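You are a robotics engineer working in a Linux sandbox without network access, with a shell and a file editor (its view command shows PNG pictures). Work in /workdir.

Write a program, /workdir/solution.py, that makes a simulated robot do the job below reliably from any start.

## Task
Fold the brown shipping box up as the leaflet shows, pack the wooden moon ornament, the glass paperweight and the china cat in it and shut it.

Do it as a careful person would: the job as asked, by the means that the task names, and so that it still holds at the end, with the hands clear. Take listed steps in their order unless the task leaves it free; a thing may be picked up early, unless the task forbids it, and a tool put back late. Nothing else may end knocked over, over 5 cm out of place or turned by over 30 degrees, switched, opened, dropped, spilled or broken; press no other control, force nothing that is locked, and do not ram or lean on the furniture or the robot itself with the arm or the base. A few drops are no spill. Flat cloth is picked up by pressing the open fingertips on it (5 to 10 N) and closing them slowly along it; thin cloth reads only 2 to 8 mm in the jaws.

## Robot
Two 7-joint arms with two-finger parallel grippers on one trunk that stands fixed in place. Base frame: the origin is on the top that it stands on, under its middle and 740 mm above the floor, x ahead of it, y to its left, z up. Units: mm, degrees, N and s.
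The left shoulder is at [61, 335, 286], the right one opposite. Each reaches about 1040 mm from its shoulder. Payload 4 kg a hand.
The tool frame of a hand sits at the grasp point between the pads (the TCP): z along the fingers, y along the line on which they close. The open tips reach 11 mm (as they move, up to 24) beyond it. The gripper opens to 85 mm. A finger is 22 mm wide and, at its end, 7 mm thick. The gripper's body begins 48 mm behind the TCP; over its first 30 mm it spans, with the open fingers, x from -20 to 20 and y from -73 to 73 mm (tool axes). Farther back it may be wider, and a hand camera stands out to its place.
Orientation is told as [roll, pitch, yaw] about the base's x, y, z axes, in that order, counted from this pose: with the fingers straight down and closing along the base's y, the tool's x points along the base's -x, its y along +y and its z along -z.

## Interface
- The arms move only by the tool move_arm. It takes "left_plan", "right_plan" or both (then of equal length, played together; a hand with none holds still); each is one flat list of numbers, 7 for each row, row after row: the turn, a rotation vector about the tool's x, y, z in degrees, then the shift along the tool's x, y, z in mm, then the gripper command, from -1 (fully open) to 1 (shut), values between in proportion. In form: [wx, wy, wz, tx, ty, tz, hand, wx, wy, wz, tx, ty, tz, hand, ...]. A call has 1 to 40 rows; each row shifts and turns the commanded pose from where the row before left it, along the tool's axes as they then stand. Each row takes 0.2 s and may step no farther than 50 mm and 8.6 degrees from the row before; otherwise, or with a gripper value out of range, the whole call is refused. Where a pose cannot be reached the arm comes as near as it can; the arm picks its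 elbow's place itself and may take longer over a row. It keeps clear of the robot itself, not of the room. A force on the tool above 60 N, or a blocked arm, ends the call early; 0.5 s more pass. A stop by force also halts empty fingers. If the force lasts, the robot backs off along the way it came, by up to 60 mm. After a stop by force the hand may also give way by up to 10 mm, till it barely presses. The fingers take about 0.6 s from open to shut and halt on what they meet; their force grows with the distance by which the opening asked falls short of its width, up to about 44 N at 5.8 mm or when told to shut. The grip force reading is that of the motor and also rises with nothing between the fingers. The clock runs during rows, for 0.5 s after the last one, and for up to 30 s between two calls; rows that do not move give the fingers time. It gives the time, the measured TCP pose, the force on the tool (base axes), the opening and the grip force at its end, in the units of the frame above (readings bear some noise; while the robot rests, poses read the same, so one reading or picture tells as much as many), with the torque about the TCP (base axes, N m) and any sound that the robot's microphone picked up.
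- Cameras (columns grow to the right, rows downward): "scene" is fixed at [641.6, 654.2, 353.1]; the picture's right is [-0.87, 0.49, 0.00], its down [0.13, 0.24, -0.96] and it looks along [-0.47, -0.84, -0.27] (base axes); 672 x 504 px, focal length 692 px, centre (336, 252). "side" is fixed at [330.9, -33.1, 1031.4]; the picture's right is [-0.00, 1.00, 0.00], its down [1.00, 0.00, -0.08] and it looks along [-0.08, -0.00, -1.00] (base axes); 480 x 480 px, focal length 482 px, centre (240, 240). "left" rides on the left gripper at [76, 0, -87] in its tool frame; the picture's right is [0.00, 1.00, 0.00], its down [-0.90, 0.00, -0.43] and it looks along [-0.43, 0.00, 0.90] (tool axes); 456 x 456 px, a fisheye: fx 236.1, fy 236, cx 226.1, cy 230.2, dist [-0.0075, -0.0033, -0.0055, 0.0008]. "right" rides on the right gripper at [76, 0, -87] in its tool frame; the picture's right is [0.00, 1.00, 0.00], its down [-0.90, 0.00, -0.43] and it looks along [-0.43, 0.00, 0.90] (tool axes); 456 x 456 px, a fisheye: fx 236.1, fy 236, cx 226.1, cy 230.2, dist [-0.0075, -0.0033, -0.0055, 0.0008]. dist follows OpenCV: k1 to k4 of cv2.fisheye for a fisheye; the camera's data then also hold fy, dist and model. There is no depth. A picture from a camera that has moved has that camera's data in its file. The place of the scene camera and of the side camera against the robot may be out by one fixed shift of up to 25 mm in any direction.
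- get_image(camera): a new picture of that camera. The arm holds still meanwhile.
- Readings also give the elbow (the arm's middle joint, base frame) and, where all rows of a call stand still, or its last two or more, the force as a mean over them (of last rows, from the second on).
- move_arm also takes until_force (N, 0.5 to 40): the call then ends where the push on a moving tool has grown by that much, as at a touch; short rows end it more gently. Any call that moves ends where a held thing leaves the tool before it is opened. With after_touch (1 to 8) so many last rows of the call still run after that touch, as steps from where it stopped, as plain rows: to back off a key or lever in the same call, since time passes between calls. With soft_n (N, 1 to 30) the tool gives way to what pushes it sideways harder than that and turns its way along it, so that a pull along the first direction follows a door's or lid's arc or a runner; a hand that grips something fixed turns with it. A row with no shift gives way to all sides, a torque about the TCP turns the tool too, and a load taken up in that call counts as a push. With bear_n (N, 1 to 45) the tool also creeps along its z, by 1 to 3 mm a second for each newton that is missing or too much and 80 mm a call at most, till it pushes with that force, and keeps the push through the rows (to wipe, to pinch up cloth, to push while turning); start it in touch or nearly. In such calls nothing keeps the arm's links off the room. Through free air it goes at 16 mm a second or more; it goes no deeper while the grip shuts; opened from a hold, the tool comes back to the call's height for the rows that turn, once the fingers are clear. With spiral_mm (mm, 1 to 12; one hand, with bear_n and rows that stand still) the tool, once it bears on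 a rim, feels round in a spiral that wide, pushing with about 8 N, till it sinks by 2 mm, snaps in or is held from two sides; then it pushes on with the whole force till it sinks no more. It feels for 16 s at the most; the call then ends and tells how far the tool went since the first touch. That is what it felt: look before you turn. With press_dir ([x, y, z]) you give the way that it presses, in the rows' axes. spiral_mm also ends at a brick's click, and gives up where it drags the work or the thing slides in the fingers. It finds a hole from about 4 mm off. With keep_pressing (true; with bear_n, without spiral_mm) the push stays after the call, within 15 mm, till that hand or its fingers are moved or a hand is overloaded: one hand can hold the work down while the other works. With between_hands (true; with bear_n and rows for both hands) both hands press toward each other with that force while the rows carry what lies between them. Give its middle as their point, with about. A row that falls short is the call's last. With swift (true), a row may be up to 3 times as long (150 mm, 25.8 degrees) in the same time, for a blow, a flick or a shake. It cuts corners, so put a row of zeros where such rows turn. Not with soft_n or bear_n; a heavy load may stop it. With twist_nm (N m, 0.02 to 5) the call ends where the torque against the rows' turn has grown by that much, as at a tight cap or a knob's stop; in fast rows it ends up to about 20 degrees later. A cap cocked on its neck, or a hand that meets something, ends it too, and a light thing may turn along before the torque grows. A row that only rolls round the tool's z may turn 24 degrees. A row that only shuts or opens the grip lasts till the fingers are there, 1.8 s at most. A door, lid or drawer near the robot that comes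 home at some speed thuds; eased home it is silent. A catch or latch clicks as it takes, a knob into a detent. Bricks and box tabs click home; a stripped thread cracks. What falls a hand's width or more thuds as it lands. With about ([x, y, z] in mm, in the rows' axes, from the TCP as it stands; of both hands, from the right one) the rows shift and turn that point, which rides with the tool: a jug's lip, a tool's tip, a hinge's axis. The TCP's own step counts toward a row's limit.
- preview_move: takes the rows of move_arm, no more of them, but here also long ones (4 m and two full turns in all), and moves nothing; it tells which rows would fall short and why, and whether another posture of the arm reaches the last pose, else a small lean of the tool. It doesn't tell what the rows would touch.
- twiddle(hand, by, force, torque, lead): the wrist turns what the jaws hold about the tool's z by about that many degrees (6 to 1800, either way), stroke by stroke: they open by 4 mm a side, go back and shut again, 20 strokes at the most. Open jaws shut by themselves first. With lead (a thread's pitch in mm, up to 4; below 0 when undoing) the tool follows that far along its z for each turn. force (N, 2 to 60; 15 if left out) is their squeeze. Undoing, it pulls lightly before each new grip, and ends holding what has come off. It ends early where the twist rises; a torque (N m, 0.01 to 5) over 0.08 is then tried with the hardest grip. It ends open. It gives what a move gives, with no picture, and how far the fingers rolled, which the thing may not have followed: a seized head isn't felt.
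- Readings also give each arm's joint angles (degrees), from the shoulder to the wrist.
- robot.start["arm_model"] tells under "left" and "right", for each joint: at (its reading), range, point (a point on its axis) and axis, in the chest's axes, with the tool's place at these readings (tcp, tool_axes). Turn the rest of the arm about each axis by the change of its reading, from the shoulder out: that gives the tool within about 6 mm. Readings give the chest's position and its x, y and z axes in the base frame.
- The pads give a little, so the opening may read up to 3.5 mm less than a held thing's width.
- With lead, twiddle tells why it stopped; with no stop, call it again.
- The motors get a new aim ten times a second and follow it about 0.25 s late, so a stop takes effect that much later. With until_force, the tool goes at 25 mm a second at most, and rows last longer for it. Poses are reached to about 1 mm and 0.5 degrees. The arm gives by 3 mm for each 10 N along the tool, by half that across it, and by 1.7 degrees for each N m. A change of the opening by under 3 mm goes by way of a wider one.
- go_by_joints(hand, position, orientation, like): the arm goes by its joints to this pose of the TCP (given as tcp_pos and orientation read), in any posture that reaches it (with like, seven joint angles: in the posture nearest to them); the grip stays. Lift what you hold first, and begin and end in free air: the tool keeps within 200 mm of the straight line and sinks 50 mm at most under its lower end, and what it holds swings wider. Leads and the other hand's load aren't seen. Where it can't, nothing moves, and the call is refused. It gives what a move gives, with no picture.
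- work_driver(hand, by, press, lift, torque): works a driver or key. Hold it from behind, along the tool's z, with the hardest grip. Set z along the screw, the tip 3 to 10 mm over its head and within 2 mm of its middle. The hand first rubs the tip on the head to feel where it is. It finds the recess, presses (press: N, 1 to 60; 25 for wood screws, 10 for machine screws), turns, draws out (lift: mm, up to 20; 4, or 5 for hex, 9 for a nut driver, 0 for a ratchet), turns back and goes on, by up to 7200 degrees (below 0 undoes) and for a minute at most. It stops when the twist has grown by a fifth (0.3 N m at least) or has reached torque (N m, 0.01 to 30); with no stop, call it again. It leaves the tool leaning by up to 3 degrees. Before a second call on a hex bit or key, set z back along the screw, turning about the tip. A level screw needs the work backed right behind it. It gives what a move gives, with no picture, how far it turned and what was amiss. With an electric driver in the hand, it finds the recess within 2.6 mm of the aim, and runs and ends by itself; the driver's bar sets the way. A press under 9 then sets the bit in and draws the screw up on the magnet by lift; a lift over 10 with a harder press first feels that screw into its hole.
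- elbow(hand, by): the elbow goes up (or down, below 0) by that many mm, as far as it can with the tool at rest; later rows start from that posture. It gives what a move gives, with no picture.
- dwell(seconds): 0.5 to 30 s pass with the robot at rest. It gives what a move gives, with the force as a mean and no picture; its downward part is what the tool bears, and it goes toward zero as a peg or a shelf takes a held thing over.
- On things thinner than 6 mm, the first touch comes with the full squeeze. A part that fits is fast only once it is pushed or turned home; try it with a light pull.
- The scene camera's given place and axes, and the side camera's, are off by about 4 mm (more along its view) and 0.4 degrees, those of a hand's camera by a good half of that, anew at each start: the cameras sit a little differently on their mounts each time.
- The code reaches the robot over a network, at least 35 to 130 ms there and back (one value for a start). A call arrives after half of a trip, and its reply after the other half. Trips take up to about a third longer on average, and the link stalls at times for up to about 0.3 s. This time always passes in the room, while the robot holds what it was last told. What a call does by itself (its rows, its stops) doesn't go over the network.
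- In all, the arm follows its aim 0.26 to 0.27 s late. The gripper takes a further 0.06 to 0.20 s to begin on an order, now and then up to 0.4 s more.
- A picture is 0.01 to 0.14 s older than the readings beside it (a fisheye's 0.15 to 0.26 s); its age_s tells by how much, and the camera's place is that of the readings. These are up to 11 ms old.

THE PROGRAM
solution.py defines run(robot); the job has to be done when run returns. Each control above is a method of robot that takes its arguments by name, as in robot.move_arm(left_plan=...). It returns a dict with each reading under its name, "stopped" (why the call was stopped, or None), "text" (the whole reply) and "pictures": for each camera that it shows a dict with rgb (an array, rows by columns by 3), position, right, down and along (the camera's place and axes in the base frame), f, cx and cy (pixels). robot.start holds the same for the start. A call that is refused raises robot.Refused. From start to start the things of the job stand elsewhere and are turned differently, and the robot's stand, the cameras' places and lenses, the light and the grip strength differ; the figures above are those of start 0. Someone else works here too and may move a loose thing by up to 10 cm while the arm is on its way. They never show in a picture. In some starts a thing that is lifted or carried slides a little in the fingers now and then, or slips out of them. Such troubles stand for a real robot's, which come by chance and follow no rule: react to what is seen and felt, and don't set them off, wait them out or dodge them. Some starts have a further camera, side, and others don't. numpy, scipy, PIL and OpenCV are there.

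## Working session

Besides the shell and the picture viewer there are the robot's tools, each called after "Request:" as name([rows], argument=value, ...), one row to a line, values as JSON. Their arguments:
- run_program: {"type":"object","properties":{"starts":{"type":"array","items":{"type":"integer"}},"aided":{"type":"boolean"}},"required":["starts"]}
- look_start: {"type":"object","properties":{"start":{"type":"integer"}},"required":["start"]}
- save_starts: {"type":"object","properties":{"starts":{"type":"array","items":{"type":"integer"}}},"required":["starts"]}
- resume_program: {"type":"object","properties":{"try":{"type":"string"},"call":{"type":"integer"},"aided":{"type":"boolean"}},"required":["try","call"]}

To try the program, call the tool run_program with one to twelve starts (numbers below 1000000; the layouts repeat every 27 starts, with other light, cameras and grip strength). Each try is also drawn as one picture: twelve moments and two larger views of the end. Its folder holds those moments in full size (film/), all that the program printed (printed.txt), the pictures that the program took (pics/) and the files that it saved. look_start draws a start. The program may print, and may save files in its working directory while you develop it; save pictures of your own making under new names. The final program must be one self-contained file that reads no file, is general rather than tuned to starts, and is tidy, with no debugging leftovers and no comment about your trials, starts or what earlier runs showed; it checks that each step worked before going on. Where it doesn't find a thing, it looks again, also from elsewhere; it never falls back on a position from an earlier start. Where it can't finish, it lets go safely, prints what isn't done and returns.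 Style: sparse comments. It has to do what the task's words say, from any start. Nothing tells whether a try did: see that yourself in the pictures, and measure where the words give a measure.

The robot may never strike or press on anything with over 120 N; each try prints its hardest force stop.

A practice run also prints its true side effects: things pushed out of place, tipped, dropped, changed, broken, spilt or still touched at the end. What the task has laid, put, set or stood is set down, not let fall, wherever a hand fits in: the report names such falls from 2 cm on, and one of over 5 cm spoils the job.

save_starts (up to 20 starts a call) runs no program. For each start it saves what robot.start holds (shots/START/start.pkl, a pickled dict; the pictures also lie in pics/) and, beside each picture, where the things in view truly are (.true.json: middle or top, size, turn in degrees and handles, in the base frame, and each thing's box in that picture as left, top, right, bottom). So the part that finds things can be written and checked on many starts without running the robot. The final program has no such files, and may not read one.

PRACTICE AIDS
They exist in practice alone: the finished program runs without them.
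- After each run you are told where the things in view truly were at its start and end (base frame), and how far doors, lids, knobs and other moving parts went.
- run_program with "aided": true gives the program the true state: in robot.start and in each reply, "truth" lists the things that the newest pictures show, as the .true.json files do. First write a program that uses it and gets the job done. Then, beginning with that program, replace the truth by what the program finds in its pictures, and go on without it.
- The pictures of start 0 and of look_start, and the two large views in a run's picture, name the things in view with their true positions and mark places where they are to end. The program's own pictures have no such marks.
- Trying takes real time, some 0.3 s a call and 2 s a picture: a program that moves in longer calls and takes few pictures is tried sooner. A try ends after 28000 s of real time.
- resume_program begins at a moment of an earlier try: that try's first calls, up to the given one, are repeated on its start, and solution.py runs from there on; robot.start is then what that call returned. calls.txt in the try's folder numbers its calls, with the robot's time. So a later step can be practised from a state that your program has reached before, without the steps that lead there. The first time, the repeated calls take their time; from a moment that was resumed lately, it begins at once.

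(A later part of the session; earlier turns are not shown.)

```bash
cd /workdir; ls -la . src dev; wc -l src/*.py; cat src/a_base.py src/b_model.py
```

```text
.:
total 2452
drwxr-xr-x  8 agent agent    4096 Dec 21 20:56 .
drwxr-xr-x 22 root  root     4096 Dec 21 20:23 ..
drwxr-xr-x  2 agent agent    4096 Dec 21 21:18 dev
-rwxr-xr-x  1 agent agent      94 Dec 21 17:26 last.sh
-rw-r--r--  1 agent agent  235186 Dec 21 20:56 layouts.png
-rw-r--r--  1 agent agent  366273 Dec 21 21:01 m1.png
-rw-r--r--  1 agent agent 1849700 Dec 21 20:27 m2.png
-rw-r--r--  1 agent agent     873 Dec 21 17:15 mont.py
drwxr-xr-x  2 agent agent    4096 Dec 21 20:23 pics
drwxr-xr-x 62 agent agent    4096 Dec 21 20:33 runs
drwxr-xr-x 42 agent agent    4096 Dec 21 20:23 shots
-rw-r--r--  1 agent agent    9535 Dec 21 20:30 solution.py
drwxr-xr-x  2 agent agent    4096 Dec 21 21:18 src
drwxr-xr-x  3 agent agent    4096 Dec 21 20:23 start0

dev:
total 164
drwxr-xr-x 2 agent agent 4096 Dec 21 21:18 .
drwxr-xr-x 8 agent agent 4096 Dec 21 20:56 ..
-rw-r--r-- 1 agent agent  861 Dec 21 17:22 cam.py
-rw-r--r-- 1 agent agent  788 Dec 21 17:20 e1.py
-rw-r--r-- 1 agent agent 1669 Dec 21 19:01 e10.py
-rw-r--r-- 1 agent agent  531 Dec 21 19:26 e11.py
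-rw-r--r-- 1 agent agent  295 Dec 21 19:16 e12.py
-rw-r--r-- 1 agent agent  711 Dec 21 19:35 e13.py
-rw-r--r-- 1 agent agent  175 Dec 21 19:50 e14.py
-rw-r--r-- 1 agent agent  649 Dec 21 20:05 e15.py
-rw-r--r-- 1 agent agent 2329 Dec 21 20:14 e16.py
-rw-r--r-- 1 agent agent  834 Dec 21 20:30 e17.py
-rw-r--r-- 1 agent agent  790 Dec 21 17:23 e2.py
-rw-r--r-- 1 agent agent 1762 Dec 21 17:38 e3.py
-rw-r--r-- 1 agent agent 2186 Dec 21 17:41 e4.py
-rw-r--r-- 1 agent agent 1350 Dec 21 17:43 e5.py
-rw-r--r-- 1 agent agent 2246 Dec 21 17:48 e6.py
-rw-r--r-- 1 agent agent 1632 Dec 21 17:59 e7.py
-rw-r--r-- 1 agent agent  677 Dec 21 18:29 e8.py
-rw-r--r-- 1 agent agent  237 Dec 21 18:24 e9.py
-rw-r--r-- 1 agent agent 2397 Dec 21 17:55 layouts.py
-rw-r--r-- 1 agent agent 5194 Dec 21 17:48 lib0.py
-rw-r--r-- 1 agent agent 8701 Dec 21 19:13 lib1.py
-rw-r--r-- 1 agent agent 3273 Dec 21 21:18 mock.py
-rw-r--r-- 1 agent agent 9045 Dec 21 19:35 ops.py
-rw-r--r-- 1 agent agent 5457 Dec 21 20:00 ops2.py
-rw-r--r-- 1 agent agent  171 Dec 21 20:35 sv.py
-rw-r--r-- 1 agent agent 1025 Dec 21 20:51 t1.py
-rw-r--r-- 1 agent agent 1424 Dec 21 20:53 t2.py
-rw-r--r-- 1 agent agent  839 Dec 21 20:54 t3.py
-rw-r--r-- 1 agent agent  350 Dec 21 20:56 t4.py
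-rw-r--r-- 1 agent agent 1371 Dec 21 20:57 t5.py
-rw-r--r-- 1 agent agent 1451 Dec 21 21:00 t6.py
-rw-r--r-- 1 agent agent  729 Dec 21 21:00 t7.py
-rw-r--r-- 1 agent agent  822 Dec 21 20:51 tv.py

src:
total 112
drwxr-xr-x 2 agent agent  4096 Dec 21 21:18 .
drwxr-xr-x 8 agent agent  4096 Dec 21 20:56 ..
-rw-r--r-- 1 agent agent  3523 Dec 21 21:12 a_base.py
-rw-r--r-- 1 agent agent  6945 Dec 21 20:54 b_model.py
-rw-r--r-- 1 agent agent 10113 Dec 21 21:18 c_sight.py
-rw-r--r-- 1 agent agent  6825 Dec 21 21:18 d_room.py
-rw-r--r-- 1 agent agent  5875 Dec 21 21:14 e_robot.py
-rw-r--r-- 1 agent agent  9636 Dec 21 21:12 f_plan.py
-rw-r--r-- 1 agent agent 29861 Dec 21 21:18 g_steps.py
-rw-r--r-- 1 agent agent 16726 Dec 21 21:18 h_job.py
  142 src/a_base.py
  154 src/b_model.py
  199 src/c_sight.py
  131 src/d_room.py
  124 src/e_robot.py
  188 src/f_plan.py
  635 src/g_steps.py
  334 src/h_job.py
 1907 total
"""Folds a mailer box up from its flat blank, packs three ornaments in it and shuts it.

Units: mm, degrees, N, s. A pose is (TCP position, tool axes). The box's own frame has its
origin under the middle of its floor, with the lid toward +y.
"""
import re
from functools import cached_property
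from itertools import product
from types import SimpleNamespace

import cv2
import numpy as np
from scipy import ndimage
from scipy.spatial import cKDTree
from scipy.spatial.transform import Rotation

X, Y, UP = np.eye(3)
TIP = 23.8 * UP
OPEN_TIP = 10.5 * UP
WIDE = 85


class Trouble(Exception):
    """A step can't go on."""


# Geometry

def vec(*values):
    return np.array(values, float)


def norm(v):
    return np.linalg.norm(v, axis=-1)


def unit(v):
    return v / np.maximum(norm(v), 1e-9)[..., None]


def dot(a, b):
    return (a * b).sum(-1)


def sind(angle):
    return np.sin(np.radians(angle))


def cosd(angle):
    return np.cos(np.radians(angle))


def wrap(angle):
    return (angle + 180) % 360 - 180


def bearing(v):
    return np.degrees(np.arctan2(v[..., 1], v[..., 0]))


def toward(angle, length=1):
    return vec(cosd(angle), sind(angle)) * length


def rotation(vectors):
    return Rotation.from_rotvec(np.radians(vectors).reshape(-1, 3)).as_matrix().reshape(*vectors.shape, 3)


def turn(axis, angle):
    return rotation(np.multiply.outer(angle, axis))


def twist(a, b):
    """The rotation vector from axes a to axes b, in a."""
    return Rotation.from_matrix(a.T @ b).as_rotvec(degrees=True)


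def down(yaw, lean=(0, 0)):
    """Tool axes with the fingers down, the camera toward yaw and the wrist leaning toward lean."""
    return rotation(np.asarray(lean, float) @ [Y, -X]) @ turn(UP, yaw) * (1, -1, -1)


def yaw_and_lean(axes):
    back = -axes[:, 2]
    lean = unit(back[:2]) * np.degrees(np.arctan2(norm(back[:2]), back[2]))
    return bearing(rotation(lean @ [-Y, X]) @ axes[:, 0]), lean


def reach_to(point, yaw, lean=(0, 0), edge=(0, 0), end=TIP):
    """The pose that puts the fingers' end, or the spot `edge` beside its middle, at a point."""
    axes = down(yaw, lean)
    return vec(*point) - axes @ (end + down(yaw).T @ vec(*edge, 0)), axes


def tip_of(pose):
    return pose[0] + pose[1] @ TIP


def shifted(pose, by):
    return pose[0] + by, pose[1]


def raised_to(pose, height):
    return shifted(pose, UP * max(0, height - tip_of(pose)[2]))


def stacked(poses):
    return np.array([p for p, _ in poses]), np.array([axes for _, axes in poses])


def between(start, poses, step=45, spin=8):
    """Poses at short steps along straight lines of the fingertips."""
    path = []
    for pose in poses:
        a, b, change = tip_of(start), tip_of(pose), twist(start[1], pose[1])
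        count = int(max(norm(b - a) / step, norm(change) / spin) + .999) or 1
        for k in np.arange(1, count + 1) / count:
            axes = start[1] @ rotation(change * k)
            path.append((a + (b - a) * k - axes @ TIP, axes))
        start = pose
    return path


class Frame:
    """An upright frame on the table."""

    def __init__(self, x, y, yaw):
        self.origin, self.yaw, self.axes = vec(x, y, 0), yaw, turn(UP, yaw)

    def point(self, p):
        return self.origin + np.asarray(p, float) @ self.axes.T

    def local(self, p):
        return (p - self.origin) @ self.axes

    def pose(self, pose):
        return self.point(pose[0]), self.axes @ pose[1]

    def inner(self, x, y, yaw):
        return Frame(*self.point([x, y, 0])[:2], self.yaw + yaw)


# The box

def both_sides(half):
    return half + [(-x, y) for x, y in reversed(half)]


def cut_pattern():
    """Each panel's parent, a point of its crease, its outward direction and its flat outline."""
    panels = {
        'floor': (None, (0, 0), (0, 1), both_sides([(99, -76.5), (99, 76.5)])),
        'front': ('floor', (0, -76.5), (0, -1), both_sides([(100.5, -121.5), (100.5, -76.5)])),
        'rim': ('front', (0, -121.5), (0, -1), both_sides([(98, -128.2), (98, -121.5)])),
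        'inner': ('rim', (0, -128.2), (0, -1), both_sides([(38, -171), (40, -174), (68, -174), (71, -171), (94, -171), (96, -128.2)])),
        'back': ('floor', (0, 76.5), (0, 1), both_sides([(100.5, 76.5), (100.5, 121.5)])),
        'lid': ('back', (0, 121.5), (0, 1), both_sides([(95.5, 121.5), (95.5, 264.6)])),
        'flap': ('lid', (0, 264.6), (0, 1), both_sides([(91, 264.6), (78.2, 302.7)])),
    }
    for s, tag in ((1, '+'), (-1, '-')):
        for name, parent, crease, outward, outline in (
                ('side', 'floor', (99, 0), (1, 0), [(99, -74.5), (144.5, -74.5), (144.5, 74.5), (99, 74.5)]),
                ('front ear', 'side' + tag, (0, -73.5), (0, -1),
                 [(102, -73.5), (102, -131.3), (132, -131.3), (142.7, -112), (142.7, -73.5)]),
                ('back ear', 'side' + tag, (0, 73.2), (0, 1),
                 [(102, 73.2), (142.6, 73.2), (142.6, 108), (132, 126.5), (102, 126.5)]),
                ('wing', 'lid', (94.6, 0), (1, 0),
                 [(94.6, 127), (108.5, 136), (122.5, 151.5), (131.7, 170), (131.7, 245.3), (94.6, 259.5)])):
            panels[name + tag] = (parent, (s * crease[0], crease[1]), (s * outward[0], outward[1]),
                                  [(s * x, y) for x, y in outline])
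    return panels


def along_outline(outline, spacing):
    """Evenly spread points of an outline at half the card's thickness, and the directions there."""
    points, tangents = [], []
    corners = [vec(x, y, 1.5) for x, y in outline]
    for a, b in zip(corners, corners[1:] + corners[:1]):
        count = max(1, round(norm(b - a) / spacing))
        points += [a + (b - a) * (k + .5) / count for k in range(count)]
        tangents += [unit(b - a)] * count
    return np.array(points), np.array(tangents)


def closed_outline(outline, spacing):
    corners = [vec(x, y, 1.5) for x, y in outline]
    return np.vstack([np.linspace(a, b, int(norm(b - a) / spacing) + 1, endpoint=False)
                      for a, b in zip(corners, corners[1:] + corners[:1])])


PANELS = cut_pattern()
EDGES = {name: along_outline(panel[3], 7) for name, panel in PANELS.items()}
OUTLINES = {name: closed_outline(panel[3], 16) for name, panel in PANELS.items()}


class Box(Frame):
    """The box's place and the angles of its creases (0 is flat)."""

    def __init__(self, x, y, yaw, angles=None):
        super().__init__(x, y, yaw)
        self.angles = dict.fromkeys(PANELS, 0.) | (angles or {})
        self.place = vec(x, y, yaw)

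    def folded(self, angles):
        return Box(*self.place, self.angles | angles)

    def moved(self, place):
        return Box(*place, self.angles)

    def panels(self):
        """For each panel, the turn and shift that take it from the flat blank to where it is."""
        placed = {None: (self.axes, self.origin)}
        for name, (parent, crease, outward, _) in PANELS.items():
            axes, origin = placed[parent]
            fold, pivot = turn(np.cross(vec(*outward, 0), UP), self.angles[name]), vec(*crease, 1.5)
            placed[name] = axes @ fold, origin + axes @ (pivot - fold @ pivot)
        del placed[None]
        return placed

    def outlines(self):
        return {name: OUTLINES[name] @ axes.T + origin for name, (axes, origin) in self.panels().items()}

    def cloud(self):
        """Points on the edges and faces of all panels."""
        points = []
        for outline in self.outlines().values():
            middle = outline.mean(0)
            points += [outline, (2 * outline[::2] + middle) / 3, (outline[::4] + 2 * middle) / 3]
        return np.vstack(points)

    def raised(self):
        points = self.cloud()
        return points[points[:, 2] > 8]


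# The robot, as spheres

UPPER_ARM, FOREARM, WRIST = 420.8, 314.4, 309.5
SHOULDERS = {1: vec(60, 330, 286), -1: vec(60, -330, 286)}
ARM_RADII = vec(48, 48, 50, 54, 52, 52)


def hand_spheres(gap):
    """Rows of x, y, z and radius in the tool frame, up to the wrist."""
    k = gap / WIDE
    finger = [(0, gap / 2 + 3 * k, 14 - 13 * k, 11), (0, 3 + 47 * k, -4 - 14 * k, 13),
              (0, 14 + 36 * k, -30 - 10 * k, 21), (0, 36 + 14 * k, -63, 23), (55, 25, -160, 26)]
    middle = [(0, 0, -74, 30), (0, 0, -110, 43), (0, 0, -150, 46), (80, 0, -90, 26),
              (0, 0, -200, 48), (0, 0, -255, 50), (0, 0, -WRIST, 54)]
    return np.array(finger + [(x, -y, z, r) for x, y, z, r in finger] + middle)


def hand_at(p, axes, gap):
    spheres = hand_spheres(gap)
    return p[..., None, :] + spheres[:, :3] @ np.swapaxes(axes, -1, -2), spheres[:, 3]


def arm_at(side, p, axes, gap, elbow=None):
    """An arm's sphere centres and radii, and how far it is from its joints' ends, in about mm."""
    shoulder, along = SHOULDERS[side], axes[..., 2]
    wrist = p - WRIST * along
    span, out = norm(wrist - shoulder), unit(wrist - shoulder)
    across = unit(np.cross(UP, out))
    if elbow is None:
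        c = np.clip((UPPER_ARM ** 2 + span ** 2 - FOREARM ** 2) / (2 * UPPER_ARM * span), -1, 1)[..., None]
        elbow = shoulder + UPPER_ARM * (c * out + np.sqrt(1 - c * c) * np.cross(out, across))
    forearm = unit(wrist - elbow)
    bend_axis = np.cross(forearm, along)
    bend_axis = unit(bend_axis * np.sign(dot(bend_axis, across) + 1e-9)[..., None])
    roll = np.degrees(np.arccos(np.clip(-dot(bend_axis, axes[..., 1]), -1, 1)))
    bend = np.degrees(np.arccos(np.clip(dot(forearm, along), -1, 1)))
    slack = np.min([span - 244, 715 - span, 158 - roll, 2 * (115 - bend), 8 + bend * .7], axis=0)
    links = [wrist + (elbow - wrist) * k for k in (.25, .5, .75, 1)]
    links += [elbow + (shoulder - elbow) * k for k in (.22, .45)]
    centres, radii = hand_at(p, axes, gap)
    return np.concatenate([centres, np.stack(links, -2)], -2), np.r_[radii, ARM_RADII], slack


def trunk_spheres():
    spheres = [(0, 0, z, 47) for z in (0, 25, 55)] + [(x, 0, 106, 28) for x in range(-90, 51, 20)]
    spheres += [(-.12 * (z - 100), 0, z, 30) for z in range(130, 720, 30)]
    for x, y, _ in SHOULDERS.values():
        spheres += [(x, y, z, 49 if z < 220 else 66) for z in range(0, 301, 25)]
    return np.array(spheres, float)


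TRUNK = trunk_spheres()


def apart(a, a_radii, b, b_radii=0):
    """The least gap between two sets of spheres."""
    squares = dot(a, a)[..., :, None] + dot(b, b)[..., None, :] - 2 * a @ np.swapaxes(b, -1, -2)
    gaps = np.sqrt(np.maximum(squares, 0)) - a_radii[:, None] - b_radii
    return gaps.min((-1, -2), initial=999)
```

```bash
cd /workdir; cat src/c_sight.py
```

```text
# Seeing

MOUNT_SPREAD = vec(2.5, 2.5, 3, .005, .005, .005, .01)


class Camera:
    """What is learnt about a hand camera: its true mount and lens scale, and the table's colour in it."""

    def __init__(self):
        self.mount = np.zeros(7)
        self.table = np.zeros(2)


class View:
    """A hand camera's picture as log colour ratios, with a mask of what isn't the robot itself."""

    def __init__(self, picture, camera, spheres):
        self.camera, self.lens, self.place = camera, picture, np.array(picture['position'], float)
        self.axes = np.array([picture[key] for key in ('right', 'down', 'along')], float)
        self.rgb = cv2.GaussianBlur(picture['rgb'].astype(np.float32), (0, 0), .8)
        logs = np.log(self.rgb + 4)
        self.colour = logs[..., :2] - logs[..., 1:]
        self.clear = self.without_robot(spheres)

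    def without_robot(self, spheres):
        height, width = self.rgb.shape[:2]
        u, v = np.meshgrid(np.arange(0, width, 2) - self.lens['cx'], np.arange(0, height, 2) - self.lens['cy'])
        angle, around = np.hypot(u, v) / self.lens['f'], np.arctan2(v, u)
        rays = np.dstack([np.sin(angle) * np.cos(around), np.sin(angle) * np.sin(around), np.cos(angle)]) @ self.axes
        offsets = spheres[:, :3] - self.place
        cones = np.sqrt(np.maximum(1 - (spheres[:, 3] / norm(offsets)) ** 2, 0))
        hidden = cv2.resize((rays @ unit(offsets).T > cones).any(2).astype(np.uint8), (width, height))
        light = self.rgb.max(2)
        patches = ndimage.label(light < min(62, .42 * np.percentile(light, 80)))[0]
        rim = np.unique(np.r_[patches[0], patches[-1], patches[:, 0], patches[:, -1]])
        hidden |= ndimage.binary_fill_holes(np.isin(patches, rim[rim > 0]) & (np.arange(height) > height / 2)[:, None])
        hidden |= np.isin(patches, rim[rim > 0])
        return cv2.dilate(hidden, np.ones((7, 7), np.uint8)) == 0

    def project(self, points, mount=None):
        mount = self.camera.mount if mount is None else mount
        q = (points - self.place) @ self.axes.T - mount[:3]
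        q = q + np.cross(mount[3:6], q)
        radius = norm(q[..., :2]) + 1e-9
        angle = np.minimum(np.arctan2(radius, q[..., 2]), 1.5)
        bent = angle * np.polyval([*self.lens['dist'][::-1], 1], angle ** 2) * (1 + mount[6])
        scale = vec(self.lens['f'], self.lens['fy'])
        return q[..., :2] * (bent / radius)[..., None] * scale + (self.lens['cx'] - .5, self.lens['cy'] - .5)

    @staticmethod
    def sample(image, pixels, order=0):
        return ndimage.map_coordinates(image.astype(np.float32), [pixels[..., 1], pixels[..., 0]], order=order)

    def fill(self, shapes):
        mask = np.zeros(self.clear.shape, np.uint8)
        for pixels in shapes:
            cv2.fillPoly(mask, [np.round(pixels * 16).astype(np.int32)], 1, shift=4)
        return mask

    def silhouette(self, box):
        return self.fill(self.project(outline) for outline in box.outlines().values())

    def tints(self, blur=0):
        """How much redder and how much yellower than the table each pixel is."""
        colour = cv2.GaussianBlur(self.colour, (0, 0), blur) if blur else self.colour
        return np.moveaxis(colour - self.camera.table, 2, 0)

    def card(self):
        red, yellow = self.tints()
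        return (red > .055) & (red < .26) & (yellow > .045)

    def bare_table(self):
        red, yellow = self.tints(1.5)
        smooth = ndimage.gaussian_gradient_magnitude(np.log(self.rgb.mean(2) + 4), 1.2) < .018
        return (np.abs(red) < .045) & (yellow - 1.2 * red > -.034) & (yellow < .13) & smooth


def plan_view(views, masks, points):
    """For each point, the number of views that show it in their mask and the number that show it at all."""
    hits, seen = np.zeros((2, *points.shape[:-1]))
    for view, mask in zip(views, masks):
        found = view.sample(view.clear * (1 + mask), view.project(points))
        hits += found == 2
        seen += found > 0
    return hits, seen


def table_grid(cell, z):
    xs, ys = np.arange(-250, 700, cell), np.arange(-1000, 1001, cell)
    return np.stack(np.broadcast_arrays(xs[:, None], ys[None, :], float(z)), -1)


def find_box(views, shape, yaws=range(0, 360, 3)):
    """Where the box's plan matches the card-coloured part of the table best, and how well."""
    cell, half = 5, 70
    grid = table_grid(cell, 3)
    hits, seen = plan_view(views, [view.card() for view in views], grid)
    card = np.pad((2 * hits - seen) / np.maximum(seen, 1), half).astype(np.float32)
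    best = (-1, None)
    for yaw in yaws:
        plan = np.zeros((2 * half + 1,) * 2, np.uint8)
        for outline in shape.moved((0, 0, yaw)).outlines().values():
            cv2.fillPoly(plan, [np.round(outline[:, 1::-1] / cell + half).astype(np.int32)], 1)
        pattern = 2. * plan - cv2.dilate(plan, np.ones((9, 9), np.uint8))
        match = cv2.matchTemplate(card, pattern.astype(np.float32), cv2.TM_CCORR) / np.abs(pattern).sum()
        i, j = np.unravel_index(match.argmax(), match.shape)
        if match[i, j] > best[0]:
            best = (match[i, j], shape.moved((*grid[i, j, :2], yaw)))
    return best


def edge_points(box):
    """All edge points of the box, the directions of the edges there and the panels' normals."""
    parts = [(EDGES[name][0] @ axes.T + origin, EDGES[name][1] @ axes.T, np.tile(axes[:, 2], (len(EDGES[name][0]), 1)))
             for name, (axes, origin) in box.panels().items()]
    return [np.vstack(part) for part in zip(*parts)]


def match_edges(view, box, reach):
    """Pairs points of the box's expected silhouette with the nearest true ends of the card."""
    points, tangents, faces = edge_points(box)
    pixels, shape = view.project(points), view.silhouette(box)
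    normals = unit(view.project(points + tangents) - pixels)[:, ::-1] * (1, -1)
    ahead, behind = (sum(view.sample(shape, pixels + s * k * normals) for k in (2.5, 4.5)) for s in (1, -1))
    normals *= np.where(ahead > behind, -1, 1)[:, None]
    face = np.sign(dot(view.project(points + faces) - pixels, normals)) * 1.5
    pixels = view.project(points + face[:, None] * faces)
    offsets = np.arange(-reach - 3, reach + 3.1, .5)
    line = pixels[:, None] + offsets[:, None] * normals[:, None]
    red, clear = view.sample(view.tints()[0], line, 1), view.sample(view.clear, line)
    inside, outside = red[:, :-12], red[:, 12:]
    valid = (clear[:, :-12] * clear[:, 12:] > 0) & (inside > .055) & (inside < .26) & (outside < .055)
    drop = ndimage.uniform_filter1d(red[:, 3:-9] - red[:, 9:-3], 3, axis=1)
    best = (valid * drop * (1 - .4 * np.abs(offsets[6:-6]) / reach)).argmax(1)
    rows = np.arange(len(best))
    near = np.clip(best[:, None] + np.arange(-4, 5), 0, drop.shape[1] - 1)
    weights = np.maximum(drop[rows[:, None], near] - .4 * drop[rows, best, None], 1e-9)
    found = dot(weights, offsets[6:-6][near]) / weights.sum(1)
    expected = (np.abs(ahead - behind) == 2) & (clear[:, len(offsets) // 2 - 6::12][:, :2].min(1) > 0)
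    use = np.flatnonzero(expected & valid[rows, best] & (drop[rows, best] > .03))
    return SimpleNamespace(use=use, face=face[use, None], normals=normals[use], expected=expected.sum(),
                           targets=(pixels + found[:, None] * normals)[use])


def fit_box(views, box, loose, calibrate=False, reaches=(22, 14, 8, 5, 4, 4)):
    """Fits the box's place, the creases in loose (name: spread) and, if asked, the cameras' mounts.

    Returns the box and the share of its expected silhouette that was found where the fit puts it.
    """
    cameras = list({id(view.camera): view.camera for view in views}.values()) if calibrate else []
    split = 3 + len(loose)
    prior = np.r_[box.place, [box.angles[name] for name in loose], np.zeros(7 * len(cameras))]
    spread = np.r_[30, 30, 10, list(loose.values()), np.tile(MOUNT_SPREAD, len(cameras))]
    state = np.concatenate([prior[:split]] + [camera.mount for camera in cameras])

    def box_of(values):
        return Box(*values[:3], box.angles | dict(zip(loose, values[3:split])))

    def misses(values):
        points, _, faces = edge_points(box_of(values))
        mounts = {id(camera): values[split + 7 * k:][:7] for k, camera in enumerate(cameras)}
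        return np.concatenate([
            dot(view.project(points[m.use] + m.face * faces[m.use], mounts.get(id(view.camera))) - m.targets, m.normals)
            for view, m in zip(views, matches)])

    for reach in reaches:
        matches = [match_edges(view, box_of(state), reach) for view in views]
        miss = misses(state)
        slopes = np.stack([(misses(state + step) - miss) * 100 for step in np.diag(spread) / 100], 1)
        change = np.zeros(len(state))
        for _ in range(4):
            weighted = slopes.T * (.1 / (1 + ((miss + slopes @ change) / (reach / 4)) ** 2))
            change = -np.linalg.solve(weighted @ slopes + np.eye(len(state)), weighted @ miss + (state - prior) / spread)
        state = state + change * spread
        for k, camera in enumerate(cameras):
            camera.mount = state[split + 7 * k:][:7]
    found = (np.abs(misses(state)) < 2).sum()
    return box_of(state), found / max(60, sum(m.expected for m in matches))


def learn_table_colour(views, box=None):
    """Takes the table's colour from beside the box or, lacking one, from the pictures at large."""
    for camera in {view.camera for view in views}:
        samples = []
        for view in (view for view in views if view.camera is camera):
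            region = view.clear
            if box:
                shape = view.silhouette(box)
                near, far = (cv2.dilate(shape, np.ones((size, size), np.uint8)) for size in (9, 41))
                region = region & (far > near)
            samples.append(cv2.GaussianBlur(view.colour, (0, 0), 1.5)[region])
        samples = np.vstack(samples)
        if box:
            beige = samples[:, 1] - 1.2 * samples[:, 0]
            samples = samples[beige > np.percentile(beige, 80) - .025]
        if len(samples) > 200:
            camera.table = np.median(samples, 0) + (0, 0 if box else .03)
```

```bash
cd /workdir; cat src/d_room.py src/e_robot.py
```

```text
# The ornaments

def rounded(length, width, rings):
    return np.array([(*toward(angle, size) * (length / 2, width / 2), z) for z, size in rings for angle in range(0, 360, 20)])


def ornaments():
    """Their hulls, the turns after which they grip alike, and their colours against the table's."""
    return [SimpleNamespace(name=name, width=width, hull=hull, turns=turns, red=red, yellow=yellow, slot=slot, place=None, packed=False)
            for name, width, hull, turns, red, yellow, slot in (
                ('china cat', 40, rounded(55, 40, ((0, .75), (12, 1), (22, .7), (27, .3))), 180, (.045, .2), (-.07, .035), 0),
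                ('wooden moon ornament', 48, vec(*product((-24, 24), (-24, 24), (0, 28))), 90, (.24, 1.2), (.1, .9), -58),
                ('glass paperweight', 48, rounded(48, 48, ((0, 1), (10, 1), (22, .8), (30, .35))), 30, (-.7, -.06), (-1.5, -.24), 58))]


def disc(radius):
    reach = np.arange(-int(radius), int(radius) + 1)
    return (np.hypot(*np.meshgrid(reach, reach)) <= radius).astype(np.uint8)


def coloured_like(view, ornament):
    red, yellow = view.tints(1)
    mask = (red > ornament.red[0]) & (red < ornament.red[1]) & (yellow > ornament.yellow[0]) & (yellow < ornament.yellow[1])
    return cv2.morphologyEx(mask.astype(np.uint8), cv2.MORPH_OPEN, disc(1.5))


def find_ornament(views, ornament, box, allowed=None):
    """The lone patch that is most like the ornament in colour and size: how like, and where it is."""
    cell = 4
    grid = table_grid(cell, 16)
    hits, seen = plan_view(views, [coloured_like(view, ornament) for view in views], grid)
    plain, _ = plan_view(views, [view.bare_table() | (view.silhouette(box) > 0) for view in views], grid)

    def share(count, inner, outer):
        window = disc(outer / cell).astype(np.float32)
        if inner:
            window -= np.pad(disc(inner / cell), int(outer / cell) - int(inner / cell))
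        total, whole = (cv2.filter2D(a.astype(np.float32), -1, window) for a in (count, seen))
        return total / np.maximum(whole, .8 * window.sum())

    score = share(hits, 0, ornament.width / 2) * (.5 + .5 * share(plain, 44, 60)) - share(hits, 36, 48)
    if allowed:
        score[~allowed(grid)] = 0
    i, j = np.unravel_index(score.argmax(), score.shape)
    return score[i, j], Frame(*grid[i, j, :2], 0)


def fit_ornament(views, ornament, place):
    """Refines an ornament's place and turn by its outline. Also returns the share of it that shows its colour."""
    masks = [coloured_like(view, ornament) * view.clear for view in views]

    def overlap(state):
        hull = Frame(*state).point(ornament.hull)
        shapes = [view.fill([cv2.convexHull(view.project(hull).astype(np.float32))[:, 0]]) * view.clear for view in views]
        inside, area = sum(np.count_nonzero(a & b) for a, b in zip(shapes, masks)), sum(map(np.count_nonzero, shapes))
        return inside - .4 * area, inside / max(area, 100)

    state = vec(*place.origin[:2], place.yaw)
    for size in (8, 4, 2, 2, 1, 1):
        state = max((state + vec(x, y, 0) * size for x, y in product((0, -1, 1), repeat=2)), key=overlap)
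        turns = range(0, ornament.turns, 10) if size > 2 else (0, -2 * size, 2 * size)
        state = max((state + vec(0, 0, angle) for angle in turns), key=overlap)
    return overlap(state)[1], Frame(*state)


# The room

def open_ground(view, box):
    """Where a picture shows the table or the flat blank, in patches too large to be gaps in print."""
    blank = cv2.dilate(view.silhouette(box), disc(6))
    patches = ndimage.label(cv2.morphologyEx(view.bare_table().astype(np.uint8) | blank, cv2.MORPH_OPEN, disc(4)))[0]
    return (patches > 0) & (np.bincount(patches.ravel())[patches] > 2500)


class Room:
    """Where the table ends, and how far any point is from the things on it and from the robot's trunk.

    Until it is mapped, all the room counts as filled to the height of the tallest things.
    """
    CELL, TALLEST = 10, 270

    def __init__(self):
        self.ground = table_grid(self.CELL, 0)
        self.axes = np.ix_(self.ground[:, 0, 0], self.ground[0, :, 1], np.arange(0., 700, self.CELL))
        self.trunk = self.distances(TRUNK)
        self.things = np.broadcast_to(self.axes[2] - self.TALLEST, self.trunk.shape)
        self.front = 0
        self.set_loose([])

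    def distances(self, spheres):
        field = np.full([axis.size for axis in self.axes], 999, np.float32)
        for *centre, radius in spheres:
            squares = [np.float32(axis - c) ** 2 for axis, c in zip(self.axes, centre)]
            np.minimum(field, np.sqrt(sum(squares)) - np.float32(radius), field)
        return field

    def set_loose(self, spots):
        self.furniture = np.minimum(self.things, self.distances([(x, y, 8, 34) for x, y, _ in spots]))
        self.everything = np.minimum(self.furniture, self.trunk)

    def map(self, views, box, spots):
        """Whatever isn't bare table is a thing, as tall as no picture disproves."""
        masks = [open_ground(view, box) for view in views]
        hits, seen = plan_view(views, masks, self.ground)
        bare = (hits > 0) & (hits >= .4 * seen)
        for place, radius in [(spot, 60) for spot in spots] + [(foot, 105) for foot in (vec(20, 0), *SHOULDERS.values())]:
            bare |= norm(self.ground[..., :2] - place[:2]) < radius
        specks = ndimage.label(~bare)[0]
        bare |= np.bincount(specks.ravel())[specks] < 14
        patches = ndimage.label(cv2.morphologyEx(bare.astype(np.uint8), cv2.MORPH_OPEN, disc(2)))[0]
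        bare = patches == np.bincount(patches[patches > 0]).argmax()
        xs, ys, zs = (axis.ravel() for axis in self.axes)
        fronts = np.where(bare, xs[:, None], 0).max(0)[np.abs(ys) < 380]
        self.front = max(np.median(fronts), np.percentile(fronts, 80) - 30) + self.CELL / 2

        blocked, levels = ~bare & (xs < self.front - 35)[:, None], zs[zs <= self.TALLEST]
        clear, _ = plan_view(views, masks, self.ground[blocked][:, None] + levels[:, None] * UP)
        heights = np.full(bare.shape, -1.)
        heights[blocked] = np.where(clear == 0, levels, 0).max(1)
        heights[:, ~bare.any(0)] = np.inf
        self.things = ndimage.distance_transform_edt(zs > heights[..., None]).astype(np.float32) * self.CELL
        self.set_loose(spots)

    def distance(self, points, field=None):
        index = np.moveaxis((points - self.ground[0, 0]) / self.CELL, -1, 0)
        return ndimage.map_coordinates(self.everything if field is None else field, index, order=1, mode='nearest')

    def margin(self, side, p, axes, gap):
        """How much room an arm has at these poses, and its spheres there."""
        centres, radii, slack = arm_at(side, p, axes, gap)
        return np.minimum((self.distance(centres) - radii).min(-1), slack), centres, radii
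# Moving and feeling

def shortfalls(reply):
    """The rows that a reply says fall short, and by how much (a degree counts as 2 mm)."""
    found = re.findall(r'row (\d+):[^()]*?short by ([\d.]+) mm and ([\d.]+) degrees', reply['text'])
    return [(int(row), max(float(mm), 2 * float(degrees))) for row, mm, degrees in found]


class Arm:
    """One arm's readings, and the pose and opening that it was last told."""

    def __init__(self, name, side, reply):
        self.name, self.side, self.camera = name, side, Camera()
        self.read(reply)
        self.aim, self.opening = self.pose, min(self.gap, WIDE)
        self.pressing = self.carrying = False

    def read(self, reply):
        def reading(key):
            return np.array(reply[f'{self.name}_{key}'], float)

        axes = Rotation.from_euler('xyz', reading('orientation'), degrees=True).as_matrix() * (-1, 1, -1)
        self.pose, self.elbow, self.gap = (reading('tcp_pos'), axes), reading('elbow'), float(reading('finger_gap'))
        self.force = reading('mean force' if f'{self.name}_mean force' in reply else 'contact_force')

    @property
    def lag(self):
        return self.pose[0] - self.aim[0]

    def spheres(self):
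        return arm_at(self.side, *self.pose, self.gap, self.elbow)[:2]

    def rows(self, path):
        rows = []
        for (p, axes), (q, turned) in zip([self.aim] + path, path):
            rows += [*twist(axes, turned), *(axes.T @ (q - p)), 1 - 2 * self.opening / WIDE]
        return [float(value) for value in rows]


class Hands:
    """The robot's controls, in terms of poses in the base frame."""

    def __init__(self, robot):
        self.robot, self.clicks = robot, 0
        self.arms = {1: Arm('left', 1, robot.start), -1: Arm('right', -1, robot.start)}

    def call(self, control, **arguments):
        try:
            reply = getattr(self.robot, control)(**arguments)
        except self.robot.Refused as refusal:
            raise Trouble(f'a call was refused ({refusal})') from refusal
        if 'left_tcp_pos' in reply:
            for arm in self.arms.values():
                arm.read(reply)
        self.clicks += sum(line.count('click') for line in reply['text'].split('\n') if line.startswith('heard'))
        return reply

    def play(self, paths, rest=2, **options):
        """Plays the arms' paths together. Returns whether a touch that was asked for ended them."""
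        count = max(map(len, paths.values())) + rest
        paths = {arm: path + path[-1:] * (count - len(path)) for arm, path in paths.items()}
        reply = self.call('move_arm', **{arm.name + '_plan': arm.rows(path[:40]) for arm, path in paths.items()}, **options)
        stop, short = reply['stopped'], shortfalls(reply)
        for arm, path in paths.items():
            arm.aim = arm.pose if stop or short else path[:40][-1]
        if stop and 'changed by as much' in stop:
            return True
        if stop and ('held thing left' not in stop or any(arm.carrying for arm in paths)):
            raise Trouble(stop)
        if any(miss > 12 for _, miss in short):
            raise Trouble('a pose was out of reach')
        done = int(re.search(r'row (\d+)', stop)[1]) if stop else min((row for row, _ in short), default=40)
        return done < count and self.play({arm: between(arm.aim, path[done:]) for arm, path in paths.items()}, 0, **options)

    def move(self, arm, *poses, step=45, spin=8, **options):
        return self.play({arm: between(arm.aim, poses, step, spin)}, **options)

    def dwell(self, seconds):
        self.call('dwell', seconds=seconds)

    def grip(self, arm, opening):
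        arm.opening = opening
        self.play({arm: [arm.aim]}, rest=3)

    def touch(self, arm, pose, above=9, below=7, force=3):
        """Lowers the hand onto what is expected at pose. Returns how far above that it touched."""
        self.move(arm, shifted(pose, (above + 14) * UP), shifted(pose, above * UP), step=30, rest=1)
        if not self.move(arm, shifted(pose, -below * UP), step=3, until_force=force):
            raise Trouble('the hand felt nothing where it should have')
        return arm.pose[0][2] - pose[0][2]

    def press(self, arm, force, path=None):
        """Bears down, along a path if one is given, and keeps the push."""
        arm.pressing = True
        self.play({arm: path or [arm.aim] * 2}, bear_n=force, keep_pressing=True,
                  press_dir=[float(value) for value in -arm.aim[1][2]])

    def lift(self, arm, height):
        if arm.pressing:
            self.move(arm, shifted(arm.aim, 40 * UP), step=20)
            arm.aim, arm.pressing = arm.pose, False
        if tip_of(arm.aim)[2] < height - 1:
            self.move(arm, raised_to(arm.aim, height), step=35)

    def reaches(self, paths):
        """Whether the robot's own check lets the arms follow these paths."""
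        count = max(map(len, paths.values()))
        picks = np.linspace(0, count - 1, min(count, 40)).round().astype(int)
        plans = {arm.name + '_plan': arm.rows([path[min(k, len(path) - 1)] for k in picks]) for arm, path in paths.items()}
        return all(miss < 8 for _, miss in shortfalls(self.call('preview_move', **plans)))

    def raise_elbow(self, arm):
        top = arm_at(arm.side, *arm.pose, 0)[0][-3]
        if norm(top - arm.elbow) > 60 and top[2] - arm.elbow[2] > 6:
            self.call('elbow', hand=arm.name, by=min(200, top[2] - arm.elbow[2] + 10))
            arm.aim = arm.pose

    def look(self, *arms):
        views = []
        for arm in arms or self.arms.values():
            picture = self.call('get_image', camera=arm.name)['pictures'][arm.name]
            own, other = (np.column_stack(self.arms[side].spheres()) for side in (arm.side, -arm.side))
            views.append(View(picture, arm.camera, np.vstack([TRUNK, other, own[[0, 5, -2, -1]]])))
        return views
```

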